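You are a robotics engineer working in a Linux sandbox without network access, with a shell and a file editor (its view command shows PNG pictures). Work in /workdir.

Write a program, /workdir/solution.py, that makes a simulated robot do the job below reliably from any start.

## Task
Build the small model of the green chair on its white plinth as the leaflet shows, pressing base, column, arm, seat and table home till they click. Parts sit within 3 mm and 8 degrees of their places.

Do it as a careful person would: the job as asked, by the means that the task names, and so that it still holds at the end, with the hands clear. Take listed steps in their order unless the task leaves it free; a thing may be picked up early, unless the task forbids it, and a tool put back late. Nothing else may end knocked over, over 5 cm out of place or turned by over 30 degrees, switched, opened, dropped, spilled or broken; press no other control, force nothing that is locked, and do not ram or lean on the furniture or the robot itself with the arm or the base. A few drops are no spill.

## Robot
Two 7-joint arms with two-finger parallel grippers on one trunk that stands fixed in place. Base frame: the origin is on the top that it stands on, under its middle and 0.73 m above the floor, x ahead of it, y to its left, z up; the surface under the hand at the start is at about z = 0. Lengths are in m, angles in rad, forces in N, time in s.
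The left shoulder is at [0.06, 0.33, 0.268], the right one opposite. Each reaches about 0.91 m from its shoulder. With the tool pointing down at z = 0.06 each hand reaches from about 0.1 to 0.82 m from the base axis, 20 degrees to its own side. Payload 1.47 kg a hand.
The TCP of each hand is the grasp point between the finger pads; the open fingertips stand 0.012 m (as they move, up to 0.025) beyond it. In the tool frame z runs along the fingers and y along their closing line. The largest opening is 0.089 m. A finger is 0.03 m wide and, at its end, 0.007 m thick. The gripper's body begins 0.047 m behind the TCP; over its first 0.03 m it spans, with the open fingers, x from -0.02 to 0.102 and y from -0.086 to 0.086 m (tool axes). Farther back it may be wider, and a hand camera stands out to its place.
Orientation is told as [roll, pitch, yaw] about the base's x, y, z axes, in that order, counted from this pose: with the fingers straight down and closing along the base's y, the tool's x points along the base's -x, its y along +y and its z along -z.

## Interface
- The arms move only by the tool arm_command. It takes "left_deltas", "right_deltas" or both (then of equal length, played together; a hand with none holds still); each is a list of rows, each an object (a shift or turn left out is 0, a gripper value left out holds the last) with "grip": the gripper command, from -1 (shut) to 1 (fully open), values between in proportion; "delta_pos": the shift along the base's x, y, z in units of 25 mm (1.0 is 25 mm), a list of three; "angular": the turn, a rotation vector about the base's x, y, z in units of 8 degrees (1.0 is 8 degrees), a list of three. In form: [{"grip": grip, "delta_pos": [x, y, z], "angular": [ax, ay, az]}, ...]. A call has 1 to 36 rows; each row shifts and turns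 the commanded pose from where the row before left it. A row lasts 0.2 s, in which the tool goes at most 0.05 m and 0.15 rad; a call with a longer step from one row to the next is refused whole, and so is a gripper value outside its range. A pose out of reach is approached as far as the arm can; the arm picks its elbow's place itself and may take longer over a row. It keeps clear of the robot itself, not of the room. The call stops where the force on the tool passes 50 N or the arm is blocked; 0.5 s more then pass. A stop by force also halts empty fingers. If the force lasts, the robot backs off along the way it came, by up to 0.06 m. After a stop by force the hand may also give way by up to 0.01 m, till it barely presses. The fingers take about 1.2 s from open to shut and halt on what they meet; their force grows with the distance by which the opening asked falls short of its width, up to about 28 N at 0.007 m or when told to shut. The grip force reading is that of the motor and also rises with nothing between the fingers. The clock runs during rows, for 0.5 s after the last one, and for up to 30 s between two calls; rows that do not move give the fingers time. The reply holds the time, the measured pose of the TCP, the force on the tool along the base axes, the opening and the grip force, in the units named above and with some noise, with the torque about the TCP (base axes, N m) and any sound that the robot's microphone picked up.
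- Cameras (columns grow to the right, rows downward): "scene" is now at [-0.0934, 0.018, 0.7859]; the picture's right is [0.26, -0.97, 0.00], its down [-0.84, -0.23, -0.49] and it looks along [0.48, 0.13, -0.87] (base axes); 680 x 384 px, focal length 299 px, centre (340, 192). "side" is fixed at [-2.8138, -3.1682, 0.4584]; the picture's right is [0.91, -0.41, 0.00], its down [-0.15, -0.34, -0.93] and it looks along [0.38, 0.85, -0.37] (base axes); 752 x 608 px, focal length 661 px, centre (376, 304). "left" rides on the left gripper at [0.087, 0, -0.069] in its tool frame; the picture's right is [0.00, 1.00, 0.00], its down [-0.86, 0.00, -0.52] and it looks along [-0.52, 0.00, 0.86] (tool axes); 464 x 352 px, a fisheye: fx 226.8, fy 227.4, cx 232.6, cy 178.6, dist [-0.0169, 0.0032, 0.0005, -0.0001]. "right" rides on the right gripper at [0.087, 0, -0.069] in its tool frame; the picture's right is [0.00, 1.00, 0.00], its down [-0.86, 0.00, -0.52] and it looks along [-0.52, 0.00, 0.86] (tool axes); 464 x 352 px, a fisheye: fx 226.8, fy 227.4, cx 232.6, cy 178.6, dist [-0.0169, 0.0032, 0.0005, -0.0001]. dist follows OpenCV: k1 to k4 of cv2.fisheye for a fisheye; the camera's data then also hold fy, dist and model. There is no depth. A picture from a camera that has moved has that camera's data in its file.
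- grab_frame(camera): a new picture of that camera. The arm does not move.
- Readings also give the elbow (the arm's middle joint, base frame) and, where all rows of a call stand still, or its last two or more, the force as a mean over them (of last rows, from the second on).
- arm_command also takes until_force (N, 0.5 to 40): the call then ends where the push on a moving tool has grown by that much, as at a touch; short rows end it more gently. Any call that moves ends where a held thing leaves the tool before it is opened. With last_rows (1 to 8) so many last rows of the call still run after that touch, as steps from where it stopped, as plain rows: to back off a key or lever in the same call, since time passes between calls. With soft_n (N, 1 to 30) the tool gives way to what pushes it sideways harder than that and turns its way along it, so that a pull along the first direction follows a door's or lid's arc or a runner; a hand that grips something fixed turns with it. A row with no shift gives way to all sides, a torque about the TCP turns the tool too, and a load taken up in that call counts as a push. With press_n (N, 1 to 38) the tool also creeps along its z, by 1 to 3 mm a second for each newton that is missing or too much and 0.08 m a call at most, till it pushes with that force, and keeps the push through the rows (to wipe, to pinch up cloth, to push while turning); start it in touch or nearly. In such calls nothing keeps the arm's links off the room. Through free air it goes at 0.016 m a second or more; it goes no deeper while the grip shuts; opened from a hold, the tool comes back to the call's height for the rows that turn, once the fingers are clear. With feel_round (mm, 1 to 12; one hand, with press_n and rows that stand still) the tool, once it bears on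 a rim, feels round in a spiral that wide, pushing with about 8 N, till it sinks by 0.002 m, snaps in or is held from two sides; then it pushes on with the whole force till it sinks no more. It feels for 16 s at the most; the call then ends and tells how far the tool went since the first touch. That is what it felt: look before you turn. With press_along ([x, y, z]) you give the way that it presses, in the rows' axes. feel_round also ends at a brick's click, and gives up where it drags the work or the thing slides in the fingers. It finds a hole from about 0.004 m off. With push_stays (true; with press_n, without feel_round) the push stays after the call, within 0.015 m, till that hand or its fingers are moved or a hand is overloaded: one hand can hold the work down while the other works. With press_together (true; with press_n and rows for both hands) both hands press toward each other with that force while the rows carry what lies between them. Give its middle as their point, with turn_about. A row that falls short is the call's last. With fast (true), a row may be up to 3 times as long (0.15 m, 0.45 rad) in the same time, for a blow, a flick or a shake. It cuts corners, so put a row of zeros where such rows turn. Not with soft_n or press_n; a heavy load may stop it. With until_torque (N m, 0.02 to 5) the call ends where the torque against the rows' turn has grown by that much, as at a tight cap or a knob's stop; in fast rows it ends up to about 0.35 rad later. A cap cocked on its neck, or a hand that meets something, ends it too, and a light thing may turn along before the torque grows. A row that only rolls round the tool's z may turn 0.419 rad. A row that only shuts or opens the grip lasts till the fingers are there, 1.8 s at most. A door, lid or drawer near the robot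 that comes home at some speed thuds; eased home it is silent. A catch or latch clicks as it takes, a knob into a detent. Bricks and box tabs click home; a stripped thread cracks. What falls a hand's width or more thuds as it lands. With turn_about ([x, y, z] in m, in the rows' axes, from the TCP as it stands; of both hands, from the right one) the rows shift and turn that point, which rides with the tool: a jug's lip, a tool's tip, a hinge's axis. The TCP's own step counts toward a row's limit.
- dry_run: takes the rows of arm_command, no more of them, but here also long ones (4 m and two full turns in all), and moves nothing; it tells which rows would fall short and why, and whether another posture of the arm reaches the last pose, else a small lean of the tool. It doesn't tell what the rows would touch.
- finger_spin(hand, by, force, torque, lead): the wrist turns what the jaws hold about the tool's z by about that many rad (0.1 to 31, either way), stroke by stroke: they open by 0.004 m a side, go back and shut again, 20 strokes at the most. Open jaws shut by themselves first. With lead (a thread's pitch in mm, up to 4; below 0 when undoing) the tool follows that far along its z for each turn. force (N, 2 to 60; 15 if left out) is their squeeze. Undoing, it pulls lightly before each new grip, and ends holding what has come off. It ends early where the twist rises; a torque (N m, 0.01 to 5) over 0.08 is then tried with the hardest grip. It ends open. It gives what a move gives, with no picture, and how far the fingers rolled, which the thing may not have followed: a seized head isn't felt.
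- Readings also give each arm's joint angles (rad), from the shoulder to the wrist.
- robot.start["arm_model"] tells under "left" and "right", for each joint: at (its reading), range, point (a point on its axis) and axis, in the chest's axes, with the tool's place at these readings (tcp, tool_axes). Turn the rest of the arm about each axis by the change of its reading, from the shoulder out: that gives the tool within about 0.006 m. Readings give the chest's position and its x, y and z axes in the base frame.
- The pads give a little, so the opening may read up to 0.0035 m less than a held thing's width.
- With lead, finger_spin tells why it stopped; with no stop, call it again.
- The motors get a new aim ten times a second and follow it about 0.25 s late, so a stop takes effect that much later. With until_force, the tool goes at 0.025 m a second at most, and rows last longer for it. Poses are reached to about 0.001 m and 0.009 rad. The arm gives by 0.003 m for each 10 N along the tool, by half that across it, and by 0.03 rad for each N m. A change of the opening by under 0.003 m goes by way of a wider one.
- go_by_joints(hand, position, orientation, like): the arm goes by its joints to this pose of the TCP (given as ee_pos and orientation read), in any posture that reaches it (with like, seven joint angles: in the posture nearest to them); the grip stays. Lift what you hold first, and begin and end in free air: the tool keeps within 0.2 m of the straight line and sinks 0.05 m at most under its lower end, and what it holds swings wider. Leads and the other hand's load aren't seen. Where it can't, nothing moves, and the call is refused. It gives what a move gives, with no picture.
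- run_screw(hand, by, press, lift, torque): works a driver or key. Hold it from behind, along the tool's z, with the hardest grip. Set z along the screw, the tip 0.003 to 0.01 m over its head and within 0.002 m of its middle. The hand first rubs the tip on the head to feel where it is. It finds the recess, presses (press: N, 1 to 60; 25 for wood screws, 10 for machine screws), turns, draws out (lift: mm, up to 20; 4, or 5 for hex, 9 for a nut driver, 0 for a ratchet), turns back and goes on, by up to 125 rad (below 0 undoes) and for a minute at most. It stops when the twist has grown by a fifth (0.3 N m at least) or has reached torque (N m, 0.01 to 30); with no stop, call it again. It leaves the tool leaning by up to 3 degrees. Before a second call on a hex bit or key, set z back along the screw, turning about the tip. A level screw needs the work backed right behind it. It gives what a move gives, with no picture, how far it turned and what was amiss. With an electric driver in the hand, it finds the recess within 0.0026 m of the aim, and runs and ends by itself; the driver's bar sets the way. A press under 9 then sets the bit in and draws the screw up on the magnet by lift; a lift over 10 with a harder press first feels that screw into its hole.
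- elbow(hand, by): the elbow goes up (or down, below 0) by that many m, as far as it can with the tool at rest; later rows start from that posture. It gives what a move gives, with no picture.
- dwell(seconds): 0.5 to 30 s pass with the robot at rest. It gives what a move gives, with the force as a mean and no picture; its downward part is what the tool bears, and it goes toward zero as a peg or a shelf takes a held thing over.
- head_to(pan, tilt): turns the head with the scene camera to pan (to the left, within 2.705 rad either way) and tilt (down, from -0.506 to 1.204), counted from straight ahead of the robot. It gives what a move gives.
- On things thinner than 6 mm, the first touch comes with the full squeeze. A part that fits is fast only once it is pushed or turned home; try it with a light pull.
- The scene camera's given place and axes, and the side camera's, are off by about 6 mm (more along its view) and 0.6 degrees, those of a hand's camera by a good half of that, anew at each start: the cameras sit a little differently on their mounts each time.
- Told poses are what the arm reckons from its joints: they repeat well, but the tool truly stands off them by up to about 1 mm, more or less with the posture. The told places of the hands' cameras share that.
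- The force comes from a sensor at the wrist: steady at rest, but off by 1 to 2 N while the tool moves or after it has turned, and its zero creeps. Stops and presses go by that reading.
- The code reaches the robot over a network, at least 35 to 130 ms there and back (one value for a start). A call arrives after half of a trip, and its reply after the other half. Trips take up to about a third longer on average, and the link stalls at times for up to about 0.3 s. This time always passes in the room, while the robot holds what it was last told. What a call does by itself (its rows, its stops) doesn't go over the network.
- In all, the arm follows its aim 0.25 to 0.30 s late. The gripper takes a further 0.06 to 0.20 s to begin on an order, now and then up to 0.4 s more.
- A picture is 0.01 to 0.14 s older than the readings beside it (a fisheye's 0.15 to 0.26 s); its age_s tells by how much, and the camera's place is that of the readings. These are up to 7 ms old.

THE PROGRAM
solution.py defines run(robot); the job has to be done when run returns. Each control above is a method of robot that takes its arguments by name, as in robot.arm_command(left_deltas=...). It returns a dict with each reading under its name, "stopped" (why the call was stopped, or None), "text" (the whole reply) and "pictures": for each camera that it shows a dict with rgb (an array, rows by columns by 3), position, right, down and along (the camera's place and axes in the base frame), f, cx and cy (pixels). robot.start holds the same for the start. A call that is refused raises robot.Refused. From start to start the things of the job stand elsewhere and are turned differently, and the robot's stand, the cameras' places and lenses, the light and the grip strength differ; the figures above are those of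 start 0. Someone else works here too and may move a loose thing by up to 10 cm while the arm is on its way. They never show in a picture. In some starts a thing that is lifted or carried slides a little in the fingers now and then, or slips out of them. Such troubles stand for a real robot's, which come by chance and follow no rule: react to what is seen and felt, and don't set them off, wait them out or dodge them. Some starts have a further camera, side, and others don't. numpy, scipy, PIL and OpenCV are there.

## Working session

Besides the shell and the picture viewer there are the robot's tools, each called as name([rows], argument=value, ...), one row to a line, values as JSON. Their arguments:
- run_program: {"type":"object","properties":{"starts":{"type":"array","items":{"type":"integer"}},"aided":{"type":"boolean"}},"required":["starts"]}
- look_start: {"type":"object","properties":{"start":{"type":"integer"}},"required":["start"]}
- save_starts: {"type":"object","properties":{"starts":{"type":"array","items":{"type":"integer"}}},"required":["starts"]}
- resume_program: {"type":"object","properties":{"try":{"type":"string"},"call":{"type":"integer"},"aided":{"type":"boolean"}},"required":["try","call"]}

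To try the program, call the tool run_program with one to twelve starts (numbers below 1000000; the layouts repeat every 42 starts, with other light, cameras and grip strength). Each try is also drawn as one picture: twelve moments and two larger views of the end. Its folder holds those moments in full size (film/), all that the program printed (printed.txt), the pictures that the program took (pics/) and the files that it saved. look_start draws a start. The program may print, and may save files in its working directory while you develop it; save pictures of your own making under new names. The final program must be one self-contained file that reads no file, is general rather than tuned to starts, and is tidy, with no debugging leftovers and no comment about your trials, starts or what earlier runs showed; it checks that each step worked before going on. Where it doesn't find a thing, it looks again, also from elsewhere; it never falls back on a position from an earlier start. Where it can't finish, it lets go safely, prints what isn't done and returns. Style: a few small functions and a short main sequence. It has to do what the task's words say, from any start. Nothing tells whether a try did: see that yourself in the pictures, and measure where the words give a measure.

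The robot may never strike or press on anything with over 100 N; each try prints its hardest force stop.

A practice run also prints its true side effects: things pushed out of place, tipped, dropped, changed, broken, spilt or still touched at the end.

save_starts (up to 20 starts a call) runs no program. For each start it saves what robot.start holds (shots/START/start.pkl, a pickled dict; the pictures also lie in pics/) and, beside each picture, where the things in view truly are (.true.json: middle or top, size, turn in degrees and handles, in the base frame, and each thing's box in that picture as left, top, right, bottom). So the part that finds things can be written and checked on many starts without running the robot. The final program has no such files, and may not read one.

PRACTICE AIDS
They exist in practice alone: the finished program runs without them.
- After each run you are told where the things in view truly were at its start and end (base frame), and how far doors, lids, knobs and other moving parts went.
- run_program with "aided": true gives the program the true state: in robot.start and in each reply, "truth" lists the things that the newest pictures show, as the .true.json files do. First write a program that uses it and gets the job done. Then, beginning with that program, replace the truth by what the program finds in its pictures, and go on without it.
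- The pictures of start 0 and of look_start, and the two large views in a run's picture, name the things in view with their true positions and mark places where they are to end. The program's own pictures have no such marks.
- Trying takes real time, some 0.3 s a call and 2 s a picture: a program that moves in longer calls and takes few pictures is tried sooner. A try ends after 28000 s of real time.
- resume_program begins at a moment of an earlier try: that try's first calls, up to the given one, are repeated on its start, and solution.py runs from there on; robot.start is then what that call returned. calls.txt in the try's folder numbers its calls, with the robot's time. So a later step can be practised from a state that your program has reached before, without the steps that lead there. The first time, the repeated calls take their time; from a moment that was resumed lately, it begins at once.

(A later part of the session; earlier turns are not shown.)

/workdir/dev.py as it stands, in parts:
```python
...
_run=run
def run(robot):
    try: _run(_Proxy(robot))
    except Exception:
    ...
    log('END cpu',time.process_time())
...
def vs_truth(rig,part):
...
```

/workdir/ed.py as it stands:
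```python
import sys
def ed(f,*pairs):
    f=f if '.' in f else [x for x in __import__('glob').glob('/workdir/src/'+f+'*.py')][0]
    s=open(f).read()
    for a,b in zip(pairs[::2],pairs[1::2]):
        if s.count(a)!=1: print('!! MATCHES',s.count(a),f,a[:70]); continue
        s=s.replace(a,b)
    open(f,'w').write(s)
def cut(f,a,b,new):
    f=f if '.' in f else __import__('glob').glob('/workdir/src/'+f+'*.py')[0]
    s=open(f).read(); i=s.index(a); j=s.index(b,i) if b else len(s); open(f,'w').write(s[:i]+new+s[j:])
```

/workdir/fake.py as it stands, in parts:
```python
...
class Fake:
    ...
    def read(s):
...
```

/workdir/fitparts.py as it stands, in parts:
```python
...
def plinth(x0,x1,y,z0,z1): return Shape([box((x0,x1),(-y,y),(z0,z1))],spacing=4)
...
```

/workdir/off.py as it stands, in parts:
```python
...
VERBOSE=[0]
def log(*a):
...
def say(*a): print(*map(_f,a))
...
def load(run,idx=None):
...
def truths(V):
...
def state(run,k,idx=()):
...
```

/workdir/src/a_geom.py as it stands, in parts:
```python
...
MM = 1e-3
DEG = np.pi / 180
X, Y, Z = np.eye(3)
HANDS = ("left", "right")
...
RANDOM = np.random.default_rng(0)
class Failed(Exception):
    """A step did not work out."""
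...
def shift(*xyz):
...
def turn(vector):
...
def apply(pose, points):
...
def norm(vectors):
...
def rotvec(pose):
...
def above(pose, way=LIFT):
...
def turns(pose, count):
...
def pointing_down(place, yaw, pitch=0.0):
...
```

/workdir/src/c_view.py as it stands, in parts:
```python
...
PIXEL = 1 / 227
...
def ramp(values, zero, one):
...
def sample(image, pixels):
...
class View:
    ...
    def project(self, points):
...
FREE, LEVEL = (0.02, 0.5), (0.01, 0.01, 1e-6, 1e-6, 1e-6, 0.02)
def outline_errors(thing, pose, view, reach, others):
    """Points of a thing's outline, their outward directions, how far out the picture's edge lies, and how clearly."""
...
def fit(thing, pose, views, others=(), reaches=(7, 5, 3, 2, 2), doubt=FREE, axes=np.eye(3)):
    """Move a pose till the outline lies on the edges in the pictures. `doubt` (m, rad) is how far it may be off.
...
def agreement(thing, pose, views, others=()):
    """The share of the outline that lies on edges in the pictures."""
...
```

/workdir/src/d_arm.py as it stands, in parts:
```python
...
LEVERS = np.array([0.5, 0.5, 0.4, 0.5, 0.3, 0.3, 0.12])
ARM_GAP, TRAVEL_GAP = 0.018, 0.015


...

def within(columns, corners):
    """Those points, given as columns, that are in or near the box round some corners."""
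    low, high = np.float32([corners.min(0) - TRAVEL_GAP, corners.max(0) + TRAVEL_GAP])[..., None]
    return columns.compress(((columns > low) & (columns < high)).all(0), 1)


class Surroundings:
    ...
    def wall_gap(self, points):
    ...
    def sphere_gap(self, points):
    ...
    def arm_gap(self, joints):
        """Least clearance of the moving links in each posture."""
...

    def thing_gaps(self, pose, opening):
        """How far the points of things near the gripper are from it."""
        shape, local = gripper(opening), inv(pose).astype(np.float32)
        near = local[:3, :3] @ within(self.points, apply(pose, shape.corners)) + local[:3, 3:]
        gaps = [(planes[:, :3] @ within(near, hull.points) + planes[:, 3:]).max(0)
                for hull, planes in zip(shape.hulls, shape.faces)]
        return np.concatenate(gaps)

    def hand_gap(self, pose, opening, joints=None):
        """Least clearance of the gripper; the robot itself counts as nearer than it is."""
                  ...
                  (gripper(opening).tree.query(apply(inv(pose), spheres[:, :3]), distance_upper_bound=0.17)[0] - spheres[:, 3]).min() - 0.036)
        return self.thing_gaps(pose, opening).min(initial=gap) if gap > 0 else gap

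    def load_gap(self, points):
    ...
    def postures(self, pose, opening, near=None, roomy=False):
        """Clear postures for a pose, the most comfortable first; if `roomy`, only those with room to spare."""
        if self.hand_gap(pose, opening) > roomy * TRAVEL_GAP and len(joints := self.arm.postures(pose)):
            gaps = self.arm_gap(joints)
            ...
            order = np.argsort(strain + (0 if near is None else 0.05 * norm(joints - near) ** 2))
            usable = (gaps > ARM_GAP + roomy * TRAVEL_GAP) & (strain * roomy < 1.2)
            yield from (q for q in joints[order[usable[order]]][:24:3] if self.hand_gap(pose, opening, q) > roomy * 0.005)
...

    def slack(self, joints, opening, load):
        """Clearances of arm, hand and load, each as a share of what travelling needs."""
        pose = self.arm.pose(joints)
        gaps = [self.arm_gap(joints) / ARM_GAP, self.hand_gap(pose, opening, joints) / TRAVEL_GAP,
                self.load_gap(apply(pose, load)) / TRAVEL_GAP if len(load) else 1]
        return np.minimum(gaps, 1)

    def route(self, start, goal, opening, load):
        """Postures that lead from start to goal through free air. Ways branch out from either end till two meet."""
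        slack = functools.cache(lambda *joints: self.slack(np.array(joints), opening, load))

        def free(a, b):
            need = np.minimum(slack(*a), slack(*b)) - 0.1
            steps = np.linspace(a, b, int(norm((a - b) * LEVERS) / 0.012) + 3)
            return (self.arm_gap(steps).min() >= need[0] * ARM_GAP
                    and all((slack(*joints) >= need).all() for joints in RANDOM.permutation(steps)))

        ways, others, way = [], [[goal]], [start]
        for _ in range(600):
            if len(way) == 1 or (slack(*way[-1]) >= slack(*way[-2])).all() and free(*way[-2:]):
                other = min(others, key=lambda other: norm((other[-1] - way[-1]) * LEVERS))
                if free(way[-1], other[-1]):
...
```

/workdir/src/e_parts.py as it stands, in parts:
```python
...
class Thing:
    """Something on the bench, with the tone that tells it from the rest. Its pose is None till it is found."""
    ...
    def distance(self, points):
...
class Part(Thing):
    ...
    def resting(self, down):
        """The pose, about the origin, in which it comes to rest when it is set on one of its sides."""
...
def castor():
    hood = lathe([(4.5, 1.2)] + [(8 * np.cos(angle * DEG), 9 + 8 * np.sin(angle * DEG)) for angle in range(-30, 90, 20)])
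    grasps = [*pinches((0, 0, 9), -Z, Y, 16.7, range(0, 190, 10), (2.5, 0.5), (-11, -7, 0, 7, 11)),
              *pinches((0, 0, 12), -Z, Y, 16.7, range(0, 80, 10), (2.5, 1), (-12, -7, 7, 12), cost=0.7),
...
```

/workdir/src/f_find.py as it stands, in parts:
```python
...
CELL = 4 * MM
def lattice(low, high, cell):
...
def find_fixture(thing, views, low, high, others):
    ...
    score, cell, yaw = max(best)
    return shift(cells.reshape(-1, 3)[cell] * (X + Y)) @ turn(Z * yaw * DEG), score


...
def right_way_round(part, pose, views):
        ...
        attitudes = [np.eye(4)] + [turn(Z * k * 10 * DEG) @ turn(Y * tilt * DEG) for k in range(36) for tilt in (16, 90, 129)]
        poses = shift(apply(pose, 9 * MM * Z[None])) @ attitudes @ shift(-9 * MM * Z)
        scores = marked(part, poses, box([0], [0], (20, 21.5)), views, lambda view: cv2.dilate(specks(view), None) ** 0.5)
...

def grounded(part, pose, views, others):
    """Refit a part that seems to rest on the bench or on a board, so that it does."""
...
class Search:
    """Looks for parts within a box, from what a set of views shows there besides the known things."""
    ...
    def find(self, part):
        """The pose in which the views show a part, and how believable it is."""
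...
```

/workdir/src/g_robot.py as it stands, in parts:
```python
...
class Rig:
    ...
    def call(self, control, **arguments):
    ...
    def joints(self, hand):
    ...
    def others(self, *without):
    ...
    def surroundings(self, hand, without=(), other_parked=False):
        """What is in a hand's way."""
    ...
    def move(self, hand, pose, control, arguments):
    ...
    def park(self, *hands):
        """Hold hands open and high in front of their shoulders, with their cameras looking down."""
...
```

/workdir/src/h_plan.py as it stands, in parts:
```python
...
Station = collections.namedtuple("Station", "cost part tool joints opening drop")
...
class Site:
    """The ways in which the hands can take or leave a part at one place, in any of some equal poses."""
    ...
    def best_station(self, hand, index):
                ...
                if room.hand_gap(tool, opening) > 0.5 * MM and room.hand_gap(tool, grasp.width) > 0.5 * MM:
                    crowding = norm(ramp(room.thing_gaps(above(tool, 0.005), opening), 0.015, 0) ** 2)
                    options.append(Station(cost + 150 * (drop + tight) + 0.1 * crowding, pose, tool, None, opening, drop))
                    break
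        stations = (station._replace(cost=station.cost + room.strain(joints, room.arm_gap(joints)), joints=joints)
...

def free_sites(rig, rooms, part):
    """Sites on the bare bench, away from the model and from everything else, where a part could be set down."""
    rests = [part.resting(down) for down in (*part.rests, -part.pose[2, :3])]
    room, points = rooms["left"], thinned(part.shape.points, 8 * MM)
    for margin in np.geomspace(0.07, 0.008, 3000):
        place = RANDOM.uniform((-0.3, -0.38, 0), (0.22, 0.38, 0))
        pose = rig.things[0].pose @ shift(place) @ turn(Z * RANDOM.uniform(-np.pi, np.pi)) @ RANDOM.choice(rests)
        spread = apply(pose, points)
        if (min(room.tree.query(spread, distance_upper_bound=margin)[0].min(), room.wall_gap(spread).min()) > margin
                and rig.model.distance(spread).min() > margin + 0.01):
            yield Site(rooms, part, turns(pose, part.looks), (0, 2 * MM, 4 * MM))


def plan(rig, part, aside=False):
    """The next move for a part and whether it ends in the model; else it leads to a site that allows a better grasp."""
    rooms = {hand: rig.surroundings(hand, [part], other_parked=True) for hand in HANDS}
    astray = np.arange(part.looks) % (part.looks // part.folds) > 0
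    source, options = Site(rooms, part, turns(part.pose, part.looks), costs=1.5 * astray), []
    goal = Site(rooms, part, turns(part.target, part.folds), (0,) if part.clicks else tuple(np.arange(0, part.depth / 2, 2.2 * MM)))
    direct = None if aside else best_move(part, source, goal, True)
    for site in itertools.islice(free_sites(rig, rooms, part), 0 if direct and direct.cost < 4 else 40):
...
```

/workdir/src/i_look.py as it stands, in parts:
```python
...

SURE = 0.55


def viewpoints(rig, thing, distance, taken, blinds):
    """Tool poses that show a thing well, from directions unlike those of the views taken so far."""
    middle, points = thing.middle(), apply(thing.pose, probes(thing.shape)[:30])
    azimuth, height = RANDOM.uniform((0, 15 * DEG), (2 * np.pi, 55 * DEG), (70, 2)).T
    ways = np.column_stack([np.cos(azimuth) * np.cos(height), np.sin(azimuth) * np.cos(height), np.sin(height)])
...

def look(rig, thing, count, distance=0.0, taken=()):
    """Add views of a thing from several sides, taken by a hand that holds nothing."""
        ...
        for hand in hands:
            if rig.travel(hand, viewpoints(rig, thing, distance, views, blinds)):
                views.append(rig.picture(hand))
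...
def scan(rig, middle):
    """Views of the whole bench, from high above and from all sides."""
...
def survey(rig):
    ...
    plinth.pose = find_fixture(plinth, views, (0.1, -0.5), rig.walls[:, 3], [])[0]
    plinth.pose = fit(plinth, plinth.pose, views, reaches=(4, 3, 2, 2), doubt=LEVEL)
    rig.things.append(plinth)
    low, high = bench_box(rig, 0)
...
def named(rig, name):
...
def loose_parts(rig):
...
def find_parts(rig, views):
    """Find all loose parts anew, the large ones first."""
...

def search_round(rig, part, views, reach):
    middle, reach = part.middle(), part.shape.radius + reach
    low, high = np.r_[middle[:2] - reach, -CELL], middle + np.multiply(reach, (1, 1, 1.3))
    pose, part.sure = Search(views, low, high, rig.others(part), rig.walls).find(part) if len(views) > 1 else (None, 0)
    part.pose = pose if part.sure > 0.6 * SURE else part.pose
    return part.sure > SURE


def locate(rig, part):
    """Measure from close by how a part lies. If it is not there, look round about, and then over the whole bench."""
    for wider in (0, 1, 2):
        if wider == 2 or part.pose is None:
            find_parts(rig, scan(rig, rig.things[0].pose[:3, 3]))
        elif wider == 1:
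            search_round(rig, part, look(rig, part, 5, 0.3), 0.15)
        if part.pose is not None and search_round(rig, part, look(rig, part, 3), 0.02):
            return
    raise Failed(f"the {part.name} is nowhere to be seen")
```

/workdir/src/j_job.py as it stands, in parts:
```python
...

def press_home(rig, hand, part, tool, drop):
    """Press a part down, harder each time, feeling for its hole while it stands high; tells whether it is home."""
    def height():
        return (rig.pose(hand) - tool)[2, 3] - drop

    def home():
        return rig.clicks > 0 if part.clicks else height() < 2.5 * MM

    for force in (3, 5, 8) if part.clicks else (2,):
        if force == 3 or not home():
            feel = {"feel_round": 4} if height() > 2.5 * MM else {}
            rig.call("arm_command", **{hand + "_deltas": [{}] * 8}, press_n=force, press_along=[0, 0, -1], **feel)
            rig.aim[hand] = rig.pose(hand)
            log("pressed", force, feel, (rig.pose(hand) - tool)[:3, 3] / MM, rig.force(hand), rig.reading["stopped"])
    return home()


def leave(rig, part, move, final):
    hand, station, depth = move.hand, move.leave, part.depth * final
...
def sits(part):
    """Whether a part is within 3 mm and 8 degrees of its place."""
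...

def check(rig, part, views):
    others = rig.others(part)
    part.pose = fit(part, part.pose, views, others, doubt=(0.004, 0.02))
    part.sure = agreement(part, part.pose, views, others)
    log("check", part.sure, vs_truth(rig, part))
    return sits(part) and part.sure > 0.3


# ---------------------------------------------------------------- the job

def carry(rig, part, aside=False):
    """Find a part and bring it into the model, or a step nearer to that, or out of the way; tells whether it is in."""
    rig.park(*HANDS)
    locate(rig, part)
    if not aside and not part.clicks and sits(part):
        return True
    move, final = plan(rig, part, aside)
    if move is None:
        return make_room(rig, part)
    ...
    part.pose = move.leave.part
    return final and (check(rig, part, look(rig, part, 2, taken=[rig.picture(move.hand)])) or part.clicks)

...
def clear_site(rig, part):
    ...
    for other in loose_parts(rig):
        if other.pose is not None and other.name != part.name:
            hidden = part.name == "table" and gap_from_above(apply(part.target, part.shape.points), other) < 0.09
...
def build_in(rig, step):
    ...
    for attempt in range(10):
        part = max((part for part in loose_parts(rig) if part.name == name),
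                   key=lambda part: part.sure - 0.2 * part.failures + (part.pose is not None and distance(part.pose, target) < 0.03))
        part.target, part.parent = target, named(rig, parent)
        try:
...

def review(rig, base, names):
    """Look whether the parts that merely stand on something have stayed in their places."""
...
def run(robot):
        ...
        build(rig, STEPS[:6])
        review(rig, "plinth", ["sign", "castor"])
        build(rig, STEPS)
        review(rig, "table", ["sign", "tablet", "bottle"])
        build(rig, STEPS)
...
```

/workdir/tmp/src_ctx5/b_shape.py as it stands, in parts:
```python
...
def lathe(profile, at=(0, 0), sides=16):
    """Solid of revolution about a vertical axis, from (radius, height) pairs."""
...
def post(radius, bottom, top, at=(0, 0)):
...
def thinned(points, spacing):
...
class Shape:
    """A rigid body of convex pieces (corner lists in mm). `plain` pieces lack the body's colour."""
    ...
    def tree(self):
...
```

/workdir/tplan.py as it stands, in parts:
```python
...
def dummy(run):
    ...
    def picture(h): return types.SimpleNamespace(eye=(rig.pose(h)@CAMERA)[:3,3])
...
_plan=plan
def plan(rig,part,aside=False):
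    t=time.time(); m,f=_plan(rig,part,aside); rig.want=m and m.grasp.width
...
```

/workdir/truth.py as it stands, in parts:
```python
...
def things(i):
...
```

View /workdir/tmp/a.png

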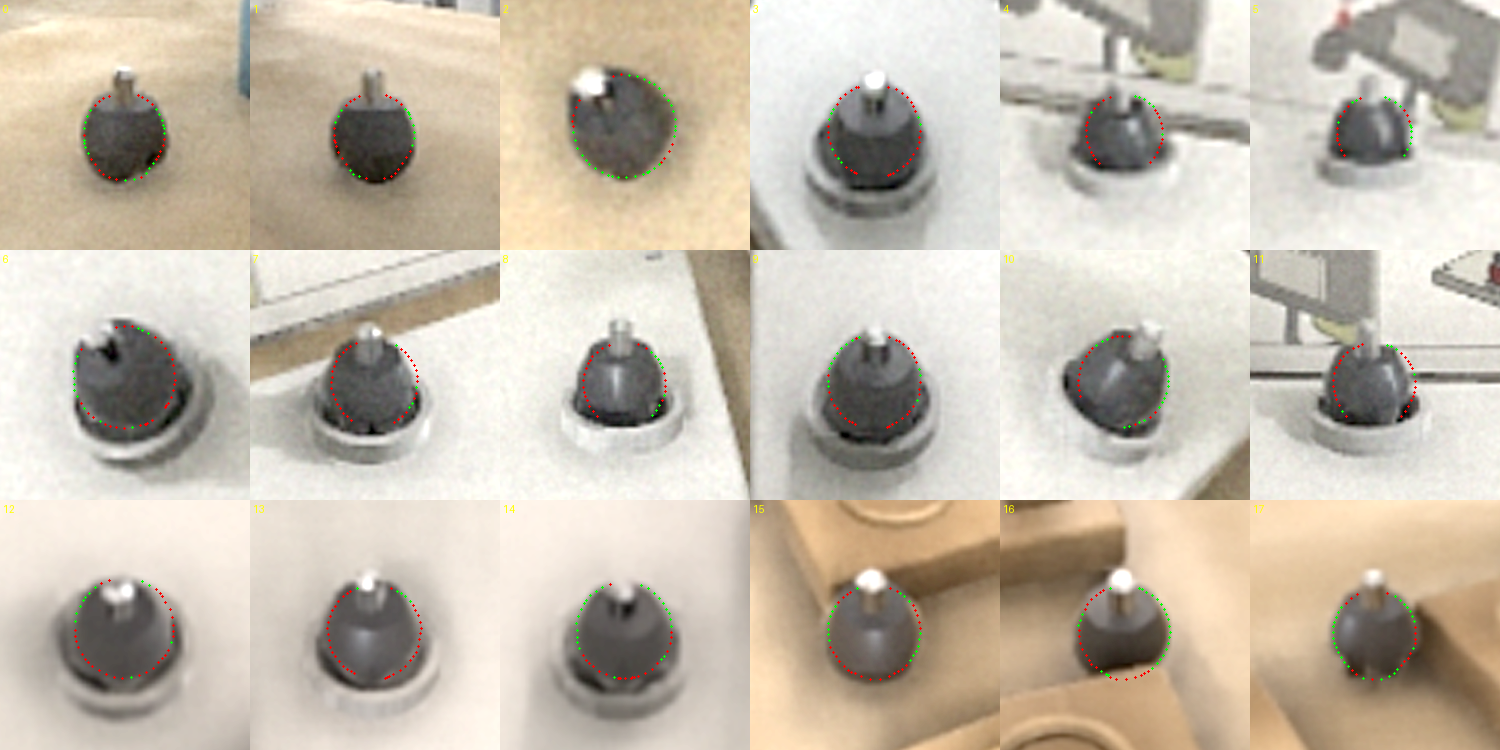

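```bash
cd /workdir; cat > lg.sh <<'E'
# usage: sh lg.sh RUN FROMSTEP [N]
sed -n "/=== STEP $2 /,\$p" runs/$1/log.txt | grep -vE "  marks|no route|refused${X:+|$X}" | sed -E "s/^\[ *([0-9]+) c([0-9]+) p([0-9]+)\]/c\2 p\3/; s/, / /g; s/stopped in row [0-9]+ \(.*hand\): //; s/\{'feel_round': 4\}/F/; s/( [0-9.]+ [0-9.-]+ <[^>]*>) [0-9.-]+ [0-9.-]+ <.*/\1/; s/([0-9]\.[0-9][0-9])[0-9]+/\1/g; s/it sank and bears.*/sank/" | cut -c1-${W:-150} | head -${3:-50}
E
X="width|pregrasp|sits" sh lg.sh 040_start25 0 58; cat > tmp/cp.py <<'E'
import sys; sys.path.insert(0,'/workdir')
from off import *
import re
G=[]
for run in ['040_start3','040_start10','040_start25']:
    ends=[int(m.group(1)) for m in re.finditer(r'p(\d+)\] move castor',open(f'runs/{run}/log.txt').read())]
    rig,V=state(run,0,[e-k for e in ends for k in (1,2,3)])
    for e in ends:
        vs=[V[e-k] for k in (1,2,3)]; TR=[t for t in truths(vs) if t['name'].endswith('castor')]
        t=min(TR,key=lambda t:sum(norm(v.project(np.array([t['centre']]))[0]-v.centre) for v in vs))
        if t['tilt']==0 and t['centre'][2]<.012: G.append((vs,shift(t['centre'][0],t['centre'][1],0)))
print(len(G))
phi=np.arange(-90,91,15)*DEG; h=8+9*np.sin(phi)
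for it in range(5):
    prof=[np.linalg.solve(np.c_[np.cos(phi[k:k+2]),np.sin(phi[k:k+2])],h[k:k+2]) for k in range(len(phi)-1)]
    c=Thing('c',Shape([lathe([(abs(r),z) for r,z in prof],sides=32)],[post(2.2,3,21.7)],.7),'black'); A=[];E=[];ag=[];off=[]
    for vs,T0 in G:
        T=fit(c,T0,vs,(),(3,2,2),LEVEL); ag.append(agreement(c,T,vs)); off.append((T-T0)[:2,3]*1e3)
        for v in vs:
            p,o,e,cl=outline_errors(c,T,v,3,()); k=cl>.6; A+=list(np.arcsin(o[k,2])); E+=list((e*PIXEL*norm(p-v.eye)*1e3)[k])
    A,E=np.array(A),np.array(E); d=np.array([np.median(E[abs(A-f)<9*DEG]) if (abs(A-f)<9*DEG).sum()>10 else np.nan for f in phi]); d=np.interp(phi,phi[~np.isnan(d)],d[~np.isnan(d)]); h+=d
    print(np.mean(ag),np.std(off,0),d)
print(h); print(np.array(prof).T)
E
python tmp/cp.py
```

```text
c82 p28 === STEP 0 sign cpu 49.89
c93 p31 seat 0.71 0.89 <[341.0 149.5 16.3] [4.4 6.0 -74.7]>
c93 p31 move seat False 2.39 left take 0.18 25° leave 0.38 34° 0 <[76.8 0.0 116.1] [-117.7 -117.7 18.3]> <[110.3 -160.7 2.1] [-3.1 15.7 22.3]>
c107 p33 in hand 0.65 0.63 <[-0.6 1.3 -0.3] [0.8 0.5 -0.1]>
c107 p33    vs truth [0.5 -1.1 -0.8] t16/16 parent
c109 p33 lowered [-0.26 0.73 -1.81] [0.2 0.1 -0.2]
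c122 p36 bottle 0.44 0.92 <[318.6 10.2 7.6] [-63.8 -24.7 -36.8]>
c122 p36 move bottle False 2.28 right take 0.56 37° leave 0.37 30° 0 <[15.3 0.0 34.5] [-0.0 -150.0 -0.0]> <[607.5 -221.9 -0.0] [0.0 0.0 128.5]>
c136 p38 in hand 0.24 0.22 <[0.9 0.2 -0.1] [0.1 -1.7 -0.0]>
c136 p38    vs truth [-0.1 -0.8 0.3] t1/0 parent
c138 p38 lowered [0.06 0.30 0.50] [-0.4 -0.2 0.2]
c153 p41 sign 0.74 0.85 <[228.0 -36.7 12.0] [-0.0 0.0 -0.0]>
c153 p41 move sign True 0.27 right take 0.14 15° leave 0.12 15° 0 <[0.0 -4.3 38.9] [-119.3 119.3 15.7]> <[309.6 153.1 15.5] [0.0 0.0 179.9]>
c173 p45 in hand 0.57 0.90 <[-0.1 1.9 0.5] [-0.6 -0.3 -0.2]>
c173 p45    vs truth [0.6 -0.9 -0.3] t0/0 parent [0.13 0.18 -0.33]
c175 p45 lowered [0.62 -0.35 1.14] [0.1 -0.4 0.9]
c186 p48 check 0.80 [-0.1 -0.3 -0.9] t0/0
c186 p48 === STEP 1 castor cpu 65.42
c201 p51 castor 0.57 0.71 <[190.1 201.2 -0.1] [3.0 2.9 -1.9]>
c201 p51 move castor True 0.57 right take 0.25 20° leave 0.32 20° 0 <[7.5 0.0 29.7] [177.3 -0.0 -31.3]> <[488.8 152.6 16.0] [0.0 0.0 149.9]>
c216 p53 in hand 0.56 0.64 <[0.7 -0.0 -0.1] [0.0 -0.5 -0.0]>
c216 p53    vs truth [1.0 -1.2 0.1] t0/0 parent [-0.09 0.67 -0.35]
c218 p53 lowered [0.40 0.46 1.90] [0.1 0.1 0.2]
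c232 p56 check 0.54 [1.0 -0.8 -1.5] t0/0
c232 p56 === STEP 2 castor cpu 71.23
c251 p59 castor 0.61 0.75 <[201.7 263.3 -0.8] [-9.7 -4.4 171.0]>
c251 p59 move castor True 0.90 right take 0.59 20° leave 0.31 20° 0 <[7.5 0.0 29.7] [177.3 -0.0 -31.3]> <[433.7 228.9 16.0] [0.0 0.0 149.9]>
c272 p63 in hand 0.57 0.74 <[-0.3 0.1 1.2] [0.1 0.7 -0.1]>
c272 p63    vs truth [-0.7 0.2 -0.1] t0/1 parent [-0.16 0.45 -0.22]
c274 p63 lowered [0.10 0.28 2.90] [-1.1 1.6 -0.5]
c275 p63 pressed 2 F [2.00 0.58 4.30] [-1.8 1.6 2.5] None
c281 p65 in hand 0.64 0.68 <[-0.6 -0.2 0.2] [-0.0 -0.7 0.0]>
c281 p65    vs truth [0.1 -0.1 0.5] t1/1 parent [0.27 0.42 -0.32]
c283 p65 lowered [-0.24 0.78 2.70] [0.6 0.5 0.7]
c284 p65 pressed 2 F [-0.24 1.48 2.30] [0.6 0.5 1.5] sank
c296 p68 check 0.56 [0.1 0.2 -0.6] t0/0
c296 p68 === STEP 3 castor cpu 77.9
c313 p71 castor 0.66 0.58 <[367.6 30.9 0.0] [4.9 -12.4 -2.8]>
c313 p71 move castor True 0.73 right take 0.34 0° leave 0.09 0° 0 <[-7.0 0.0 31.0] [0.0 180.0 0.0]> <[344.2 200.0 16.0] [0.0 0.0 164.9]>
c326 p73 in hand 0.61 0.61 <[0.1 0.0 0.7] [-0.0 2.2 0.0]>
c326 p73    vs truth [0.5 -1.1 0.3] t1/0 parent [-0.00 0.22 -0.02]
c328 p73 lowered [1.00 0.56 0.47] [0.1 -0.1 0.5]
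c338 p76 check 0.35 [0.7 -0.2 -3.1] t0/0
c352 p79 castor 0.65 0.42 <[341.8 201.6 15.1] [-24.1 12.0 -159.3]>
c369 p84 castor 0.44 0.93 <[237.8 208.8 14.4] [-27.7 -15.4 29.0]>
c379 p87 castor 0.54 0.80 <[235.9 212.5 13.6] [2.7 -7.1 7.4]>
c379 p87 move castor True 0.57 right take 0.41 10° leave 0.16 10° 0 <[3.8 0.0 30.7] [-0.0 -170.0 -0.0]> <[344.2 200.0 16.0] [-0.0 0.0 -0.1]>
c393 p89 in hand 0.60 0.66 <[-0.2 0.2 0.5] [-0.0 0.2 0.0]>
c393 p89    vs truth [2.5 -0.9 -1.8] t0/21 parent [0.14 0.71 -0.09]
c394 p89 lowered [1.02 1.04 20.62] [0.2 0.0 1.2]
c395 p89 pressed 2 F [-5.67 -2.05 18.32] [0.1 0.1 1.3] None
c398 p90 in hand 0.70 0.71 <[-0.1 0.0 0.5] [-0.0 0.1 0.0]>
c398 p90    vs truth [2.3 -0.5 -1.6] t0/21 parent [0.19 0.62 -0.01]
c399 p90 lowered [-1.56 0.49 20.28] [0.2 -0.4 1.2]
c400 p90 pressed 2 F [-8.96 -2.50 15.68] [0.2 -0.1 0.1] None
c403 p91 in hand 0.69 0.72 <[-0.3 0.1 0.4] [-0.0 0.1 0.0]>
c403 p91    vs truth [1.9 -0.2 -0.9] t0/21 parent [0.14 0.69 -0.07]
c404 p91 lowered [-1.42 0.38 20.78] [-0.6 0.0 0.9]
16
0.703707426632189 [0.28 0.39] [ 1.59  1.59  1.07  1.03  0.49  0.28  0.06 -0.18  0.05  0.36  0.3   0.3   0.3 ]
0.7714798042157263 [0.22 0.39] [ 0.16  0.16  0.14  0.29  0.09  0.06  0.06 -0.06  0.03  0.07 -0.02 -0.02 -0.02]
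0.77907054031466 [0.21 0.4 ] [ 0.06  0.06 -0.13  0.04 -0.1   0.01  0.01 -0.03  0.04 -0.   -0.01 -0.01 -0.01]
0.7824614516978116 [0.22 0.41] [ 0.06  0.06 -0.07 -0.04 -0.3  -0.02 -0.   -0.    0.02 -0.    0.01  0.01  0.01]
0.7753177232863327 [0.21 0.41] [-0.07 -0.07 -0.39 -0.03 -0.27 -0.01  0.   -0.    0.   -0.01 -0.01 -0.01 -0.01]
[ 0.81  1.12  0.83  2.93  3.41  5.98  8.13 10.05 12.64 14.78 16.07 16.96 17.27]
[[ 1.3   0.55  6.58  4.35  7.9   8.12  8.12  6.77  5.98  5.56  3.2   1.09]
 [-0.88 -1.08  2.4   0.17  6.31  7.16  8.51 13.56 14.93 15.35 16.72 17.28]]
```

```bash
cd /workdir; cat > tmp/fx.py <<'E'
import sys; sys.path.insert(0,'/workdir')
from tplan import *
for run in sys.argv[1:]:
    rig=dummy(run); _,V=load(run,range(24)); TR=truths(V); o=[]
    if os.path.exists(f'runs/{run}/state0.pkl'):
        for v in V: v.camera=rig.cameras[v.s['hand']]
    for n in ('parts board','table rest','strip'):
        t=named(rig,n); tr=[x for x in TR if x['name'].endswith(n)][0]
        T=fit(t,t.pose,V,rig.others(t),(4,3,2,2),LEVEL)
        for Q in (t.pose,T): o.append('%4.1f %4.1f %4.1f'%(*((Q[:2,3]-tr['centre'][:2])*1e3),rotvec(Q)[2]/DEG-tr['yaw']-90))
        if run==sys.argv[1]: print(n,tr['size'])
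    print(run[-7:],' | '.join(o))
E
python tmp/fx.py 040_start1 040_start3 040_start10 040_start25 024_start9 025_start15 025_start36 025_start39
```

```text
parts board [0.2, 0.285, 0.028]
table rest [0.255, 0.124, 0.028]
strip [0.22, 0.044, 0.014]
_start1  1.0  0.4  1.0 |  0.7 -0.5  0.1 |  2.0  5.4  0.0 |  0.7  0.8 -0.4 |  4.0  1.4  0.0 |  1.0 -0.4  0.4
_start3 -1.0 -2.7 -1.0 | -0.4  0.2 -0.1 |  2.0  6.3  1.0 | -0.3  0.8 -0.1 |  3.0  6.3  0.0 | -0.2  0.4 -0.0
start10  1.0 -1.1  0.0 |  0.3 -0.1  0.1 |  3.0  4.9  1.0 |  0.6  1.2 -0.2 |  3.0  0.9  0.0 |  0.2  0.2  0.5
start25 -1.0 -3.8 -1.0 | -0.3 -0.6 -0.4 |  2.0  4.2  0.0 | -0.1  1.2 -0.2 |  3.0 -0.8 -1.0 |  0.4 -0.5  0.0
_start9 -2.0 -6.0  0.0 | -1.2 -1.8 -0.0 |  2.0  2.0  0.0 | -0.2  0.9  0.2 |  3.0  2.0  0.0 |  0.4  0.6 -0.0
start15 -1.0 -1.0  0.0 | -1.4  0.4  0.1 |  1.0  6.0  1.0 | -0.9  2.4 -0.2 |  3.0  0.0  0.0 | -0.2  0.6  0.0
start36  4.0 -2.0  0.0 |  1.1 -0.4 -0.5 |  2.0  7.0  0.0 |  0.8  1.3 -0.1 |  5.0  2.0 -1.0 |  1.2 -0.5  0.3
start39  0.0  0.0  0.0 |  1.1  0.1 -0.4 |  2.0  6.0  0.0 |  0.8  0.9 -0.0 |  5.0  2.0 -1.0 |  0.9  0.3  0.0
```

```bash
cd /workdir; python - <<'E'
from ed import *
ed('d','''ARM_GAP, TRAVEL_GAP = 0.018, 0.015
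''','''ARM_GAP, ROOM = 0.018, 0.015
TRAVEL_GAPS = np.array([0.022, 0.025, 0.035])  # for the arm, the hand and its load
''','''def within(columns, corners):
    """Those points, given as columns, that are in or near the box round some corners."""
    low, high = np.float32([corners.min(0) - TRAVEL_GAP, corners.max(0) + TRAVEL_GAP])[..., None]
''','''def within(columns, corners, margin):
    """Those points, given as columns, that are in or near the box round some corners."""
    low, high = np.float32([corners.min(0) - margin, corners.max(0) + margin])[..., None]
''','def thing_gaps(self, pose, opening):','def thing_gaps(self, pose, opening, margin=ROOM):',
'apply(pose, shape.corners)) + local','apply(pose, shape.corners), margin) + local','within(near, hull.points)','within(near, hull.points, margin)',
'def hand_gap(self, pose, opening, joints=None):','def hand_gap(self, pose, opening, joints=None, margin=ROOM):',
'return self.thing_gaps(pose, opening).min','return self.thing_gaps(pose, opening, margin).min',
'> roomy * TRAVEL_GAP and','> roomy * ROOM and','roomy * TRAVEL_GAP)','roomy * ROOM)')
cut('d','    def slack(self','        ways, others, way','''    def slack(self, joints, opening, load):
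        """Clearances of arm, hand and load, up to what travelling needs."""
        pose = self.arm.pose(joints)
        gaps = [self.arm_gap(joints), self.hand_gap(pose, opening, joints, TRAVEL_GAPS[1]),
                self.load_gap(apply(pose, load)) if len(load) else 1]
        return np.minimum(gaps, TRAVEL_GAPS)

    def route(self, start, goal, opening, load):
        """Postures that lead from start to goal through free air. Ways branch out from either end till two meet."""
        slack = functools.cache(lambda *joints: self.slack(np.array(joints), opening, load))

        def free(a, b):
            """Only near its ends may a stretch be as tight as those are."""
            length = norm((a - b) * LEVERS)
            shares = RANDOM.permutation(np.linspace(0, 1, int(length / 0.012) + 3))[:, None]
            steps = a + (b - a) * shares
            near_a, near_b = (slack(*end) + 0.04 * ramp(way * length, 0.04, 0.25) for end, way in ((a, shares), (b, 1 - shares)))
            needs = np.minimum(np.minimum(near_a, near_b), TRAVEL_GAPS) - 2 * MM
            return (self.arm_gap(steps) >= needs[:, 0]).all() and all((slack(*q) >= need).all() for q, need in zip(steps, needs))

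''')
ed('h','''                    crowding = norm(ramp(room.thing_gaps(above(tool, 0.005), opening), 0.015, 0) ** 2)
                    options.append(Station(cost + 150 * (drop + tight) + 0.1 * crowding, pose, tool, None, opening, drop))
''','''                    gaps = room.thing_gaps(above(tool, 0.003), opening)
                    crowding = 0.1 * norm(ramp(gaps, ROOM, 0) ** 2) + ramp(gaps.min(initial=1), 0.004, 0)
                    options.append(Station(cost + 150 * (drop + tight) + crowding, pose, tool, None, opening, drop))
''','''    goal = Site(rooms, part, turns(part.target, part.folds), (0,) if part.clicks else tuple(np.arange(0, part.depth / 2, 2.2 * MM)))
''','''    goal = Site(rooms, part, turns(part.target, part.folds), (0,) if part.clicks else tuple(np.arange(-2 * MM, part.depth / 2, 2 * MM)))
''')
cut('h','def free_sites','def plan(','''def free_sites(rig, rooms, part):
    """Sites on the bare bench where a part could be set down, those far from all other parts first."""
    rests = [part.resting(down) for down in (*part.rests, -part.pose[2, :3])]
    points = thinned(part.shape.points, 8 * MM)
    parts = cKDTree(np.concatenate([other.points()[:, :2] for other in rig.others(part) if isinstance(other, Part)]))
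    for margin in np.geomspace(0.09, 0.012, 4000):
        place = RANDOM.uniform((-0.3, -0.38, 0), (0.24, 0.38, 0))
        pose = rig.things[0].pose @ shift(place) @ turn(Z * RANDOM.uniform(-np.pi, np.pi)) @ RANDOM.choice(rests)
        spread = apply(pose, points)
        if (rig.model.distance(spread).min() > margin / 2 and parts.query(spread[:, :2])[0].min() > margin
                and all(room.tree.query(spread, distance_upper_bound=margin)[0].min() > margin / 2
                        and min(room.wall_gap(spread).min(), room.sphere_gap(spread).min()) > 0.03 + margin / 2
                        for room in rooms.values())):
            yield Site(rooms, part, turns(pose, part.looks), (0, 2 * MM, 4 * MM), 0.03 / margin)


''')
ed('e','''    hood = lathe([(4.5, 1.2)] + [(8 * np.cos(angle * DEG), 9 + 8 * np.sin(angle * DEG)) for angle in range(-30, 90, 20)])
''','''    hood = lathe([(3.8, 0.2), (6.4, 3), (8.1, 7), (8.1, 8.7), (7.3, 12), (5.9, 15)])
''')
ed('f','''    return shift(cells.reshape(-1, 3)[cell] * (X + Y)) @ turn(Z * yaw * DEG), score
''','''    pose = shift(cells.reshape(-1, 3)[cell] * (X + Y)) @ turn(Z * yaw * DEG)
    return fit(thing, pose, views, others, (5, 4, 3, 2, 2), LEVEL), score
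''','9 * MM * Z[None])) @ attitudes @ shift(-9 * MM * Z)','8 * MM * Z[None])) @ attitudes @ shift(-8 * MM * Z)',
'''def grounded(''','''def stem_stands(pose, views):
    """Whether steep views show the bright tip of a castor's stem, against its black body, just over some place."""
    offsets = lattice((-0.007, -0.007, 0), (0.007, 0.007, 0), 0.5 * MM).reshape(-1, 1, 3)
    tip, body = (np.log(0.06 + np.array([sample(view.rgb[..., 2], view.project(apply(pose, lathe([ring]) * MM) + offsets))
                                         for view in views])) for ring in ((1, 21.5), (4.3, 16)))
    contrast = (tip.mean(-1) - np.percentile(body, 70, axis=-1)).mean(0)
    log("  stem", contrast.max(), offsets[contrast.argmax()] / MM)
    return contrast.max() > 0.4 and norm(offsets[contrast.argmax(), 0]) < 2.8 * MM


def grounded(''')
ed('i','''    plinth.pose = fit(plinth, plinth.pose, views, reaches=(4, 3, 2, 2), doubt=LEVEL)
''','','def viewpoints(rig, thing, distance, taken, blinds):','def viewpoints(rig, thing, distance, heights, taken, blinds):',
'RANDOM.uniform((0, 15 * DEG), (2 * np.pi, 55 * DEG), (70, 2)).T','RANDOM.uniform(0, 2 * np.pi, 70), RANDOM.uniform(*heights, 70) * DEG',
'def look(rig, thing, count, distance=0.0, taken=()):','def look(rig, thing, count, distance=0.0, heights=LOW, taken=()):',
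'viewpoints(rig, thing, distance, views, blinds)','viewpoints(rig, thing, distance, heights, views, blinds)',
'SURE = 0.55\n','SURE = 0.55\nLOW, STEEP = (15, 55), (66, 82)  # degrees over the horizon from which things are looked at\n')
cut('i','def search_round',None,'''def search_round(rig, part, views, reach):
    middle, reach = part.middle(), part.shape.radius + reach
    low, high = np.r_[middle[:2] - reach, -CELL], middle + np.multiply(reach, (1, 1, 1.3))
    pose, part.sure = Search(views, low, high, rig.others(part), rig.walls).find(part) if len(views) > 1 else (None, 0)
    part.pose = pose if part.sure > 0.3 else part.pose
    return part.sure


def locate(rig, part):
    """Measure from close by how a part lies. If it is not there, look round about, and then over the whole bench."""
    for enough in (SURE, 0.7 * SURE) * (part.pose is not None):
        if search_round(rig, part, look(rig, part, 3), 0.02) > enough:
            return
        if enough == SURE and part.sure < 0.7 * SURE:
            search_round(rig, part, look(rig, part, 5, 0.3, (35, 70)), 0.15)
    find_parts(rig, scan(rig, rig.things[0].pose[:3, 3]))
    raise Failed(f"the {part.name} is nowhere to be seen")
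''')
cut('j','def press_home','def leave(','''def press_home(rig, hand, part, tool, drop):
    """Press a part down, harder each time, feeling for its hole while it stands high; tells whether it is home."""
    def height():
        return (rig.pose(hand) - tool)[2, 3]

    for force in (3, 5, 8) if part.clicks else (2,):
        feel = {"feel_round": 4} if height() > 2.5 * MM + max(drop, 0) else {}
        if (force == 3 or not rig.clicks) if part.clicks else feel:
            rig.call("arm_command", **{hand + "_deltas": [{}] * 8}, press_n=force, press_along=[0, 0, -1], **feel)
            rig.aim[hand] = rig.pose(hand)
            log("pressed", force, feel, (rig.pose(hand) - tool)[:3, 3] / MM, rig.force(hand), rig.reading["stopped"])
    return rig.clicks > 0 if part.clicks else height() < 3.7 * MM + max(drop, 0)


''')
cut('j','def check(rig','# ---------------------------------------------------------------- the job','''def check(rig, part, views):
    """Whether views show a part in its place."""
    if part.name == "castor":
        return stem_stands(part.target, views)
    others = rig.others(part)
    part.pose = fit(part, part.pose, views, others, doubt=(0.004, 0.02))
    part.sure = agreement(part, part.pose, views, others)
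    log("check", part.sure, vs_truth(rig, part))
    return sits(part) and part.sure > 0.3


def inspect(rig, part):
    """Look whether a part is in its place, and look again if it seems not to be."""
    return any(len(views := look(rig, part, count, heights=STEEP if part.name == "castor" else LOW)) and check(rig, part, views)
               for count in ((1, 2) if part.name == "castor" else (2, 4)))


''')
ed('j','''    if not aside and not part.clicks and sits(part):
        return True
''','','(check(rig, part, look(rig, part, 2, taken=[rig.picture(move.hand)])) or part.clicks)','(inspect(rig, part) or part.clicks)',
'if other.pose is not None and other.name != part.name:','if other.pose is not None and (other is not part or part.name == "castor"):')
cut('j','def review(','def run(','''def review(rig, names):
    """Look whether parts that merely stand in the model have stayed in their places."""
    rig.park(*HANDS)
    rig.built = {step: part for step, part in rig.built.items() if part.name not in names or inspect(rig, part)}


''')
ed('j','review(rig, "plinth", ','review(rig, ','review(rig, "table", ','review(rig, ',
'''        part = max((part for part in loose_parts(rig) if part.name == name),
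                   key=lambda part: part.sure - 0.2 * part.failures + (part.pose is not None and distance(part.pose, target) < 0.03))
''','''        part = max((part for part in loose_parts(rig) if part.name == name), key=lambda part: part.sure - 0.2 * part.failures)
''')
E
export OMP_NUM_THREADS=1; S=$(ls runs | grep -E '^02[45]_|^040' | grep -vE '_start(9|48|75|13)$'); A=$(echo "$S" | awk 'NR%2'); B=$(echo "$S" | awk 'NR%2==0'); (timeout 570 python tplan.py $A > tmp/pa.txt 2>&1 &) ; timeout 570 python tplan.py $B > tmp/pb.txt 2>&1; sleep 3; cat tmp/pa.txt tmp/pb.txt | sed 's/ | (cast own)//g; s/\[no route \(.\)[a-z]*\]/!\1/g' | cut -c1-500
```

```text
Traceback (most recent call last):
  File "/workdir/tplan.py", line 48, in <module>
    build(rig,STEPS)
    ~~~~~^^^^^^^^^^^
  File "/workdir/src/j_job.py", line 183, in build
    build_in(rig, step)
    ~~~~~~~~^^^^^^^^^^^
  File "/workdir/src/j_job.py", line 168, in build_in
    clear_site(rig, part)
    ~~~~~~~~~~^^^^^^^^^^^
  File "/workdir/src/j_job.py", line 157, in clear_site
    carry(rig, other, aside=True)
    ~~~~~^^^^^^^^^^^^^^^^^^^^^^^^
  File "/workdir/src/j_job.py", line 124, in carry
    move, final = plan(rig, part, aside)
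                  ~~~~^^^^^^^^^^^^^^^^^^
  File "/workdir/tplan.py", line 36, in plan
    t=time.time(); m,f=_plan(rig,part,aside); rig.want=m and m.grasp.width
                       ~~~~~^^^^^^^^^^^^^^^^
  File "/workdir/src/h_plan.py", line 88, in plan
    rooms = {hand: rig.surroundings(hand, [part], other_parked=True) for hand in HANDS}
                   ~~~~~~~~~~~~~~~~^^^^^^^^^^^^^^^^^^^^^^^^^^^^^^^^^
  File "/workdir/src/g_robot.py", line 48, in surroundings
    joints = self.parked[other] if other_parked else self.joints(other)
             ~~~~~~~~~~~^^^^^^^
KeyError: 'right'
Traceback (most recent call last):
  File "/workdir/tplan.py", line 48, in <module>
    build(rig,STEPS)
    ~~~~~^^^^^^^^^^^
  File "/workdir/src/j_job.py", line 183, in build
    build_in(rig, step)
    ~~~~~~~~^^^^^^^^^^^
  File "/workdir/src/j_job.py", line 168, in build_in
    clear_site(rig, part)
    ~~~~~~~~~~^^^^^^^^^^^
  File "/workdir/src/j_job.py", line 157, in clear_site
    carry(rig, other, aside=True)
    ~~~~~^^^^^^^^^^^^^^^^^^^^^^^^
  File "/workdir/src/j_job.py", line 124, in carry
    move, final = plan(rig, part, aside)
                  ~~~~^^^^^^^^^^^^^^^^^^
  File "/workdir/tplan.py", line 36, in plan
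    t=time.time(); m,f=_plan(rig,part,aside); rig.want=m and m.grasp.width
                       ~~~~~^^^^^^^^^^^^^^^^
  File "/workdir/src/h_plan.py", line 88, in plan
    rooms = {hand: rig.surroundings(hand, [part], other_parked=True) for hand in HANDS}
                   ~~~~~~~~~~~~~~~~^^^^^^^^^^^^^^^^^^^^^^^^^^^^^^^^^
  File "/workdir/src/g_robot.py", line 48, in surroundings
    joints = self.parked[other] if other_parked else self.joints(other)
             ~~~~~~~~~~~^^^^^^^
KeyError: 'right'
```

```bash
cd /workdir; cat > tmp/t.py <<'E'
import sys; sys.path.insert(0,'/workdir')
from tplan import *
VERBOSE[0]=1
rig=dummy('024_start10')
for h in HANDS:
    r=rig.surroundings(h); say(h,rig.pose(h),r.slack(rig.joints(h),.089,[]),rig.pose(h)-pointing_down(rig.arms[h].points[0] + (0.36, -0.03, 0.26), np.pi, 20 * DEG))
rig.park(*HANDS); print(rig.parked)
E
python tmp/t.py; grep -n "roomy" src/d_arm.py
```

```text
left <[437.4, 399.4, 252.4] [0.2, -179.9, 0.0]> [0.02, -0.001, 0.035] <[17.6, 99.3, -275.5] [0.1, -179.9, -0.0]>
151:    def postures(self, pose, opening, near=None, roomy=False):
152:        """Clear postures for a pose, the most comfortable first; if `roomy`, only those with room to spare."""
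153:        if self.hand_gap(pose, opening) > roomy * ROOM and len(joints := self.arm.postures(pose)):
157:            usable = (gaps > ARM_GAP + roomy * ROOM) & (strain * roomy < 1.2)
158:            yield from (q for q in joints[order[usable[order]]][:24:3] if self.hand_gap(pose, opening, q) > roomy * 0.005)Traceback (most recent call last):
  File "/workdir/tmp/t.py", line 6, in <module>
    r=rig.surroundings(h); say(h,rig.pose(h),r.slack(rig.joints(h),.089,[]),rig.pose(h)-pointing_down(rig.arms[h].points[0] + (0.36, -0.03, 0.26), np.pi, 20 * DEG))
                           ~~~^^^^^^^^^^^^^^^^^^^^^^^^^^^^^^^^^^^^^^^^^^^^^^^^^^^^^^^^^^^^^^^^^^^^^^^^^^^^^^^^^^^^^^^^^^^^^^^^^^^^^^^^^^^^^^^^^^^^^^^^^^^^^^^^^^^^^^
  File "/workdir/off.py", line 12, in say
    def say(*a): print(*map(_f,a))
                 ~~~~~^^^^^^^^^^^^
  File "/workdir/off.py", line 5, in _f
    if isinstance(x,np.ndarray) and x.shape==(4,4): return '<%s %s>'%(np.round(x[:3,3]*1e3,1).tolist(),np.round(rotvec(x)/DEG,1).tolist())
                                                                                                                ~~~~~~^^^
  File "/workdir/src/a_geom.py", line 69, in rotvec
    return Rotation.from_matrix(pose[..., :3, :3]).as_rotvec()
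           ~~~~~~~~~~~~~~~~~~~~^^^^^^^^^^^^^^^^^^^
  File "scipy/spatial/transform/_rotation.pyx", line 1143, in scipy.spatial.transform._rotation.Rotation.from_matrix
ValueError: Non-positive determinant (left-handed or null coordinate frame) in rotation matrix 0: [[-1.94  0.   -0.34]
 [ 0.    2.    0.  ]
 [-0.34  0.   -0.06]].
```

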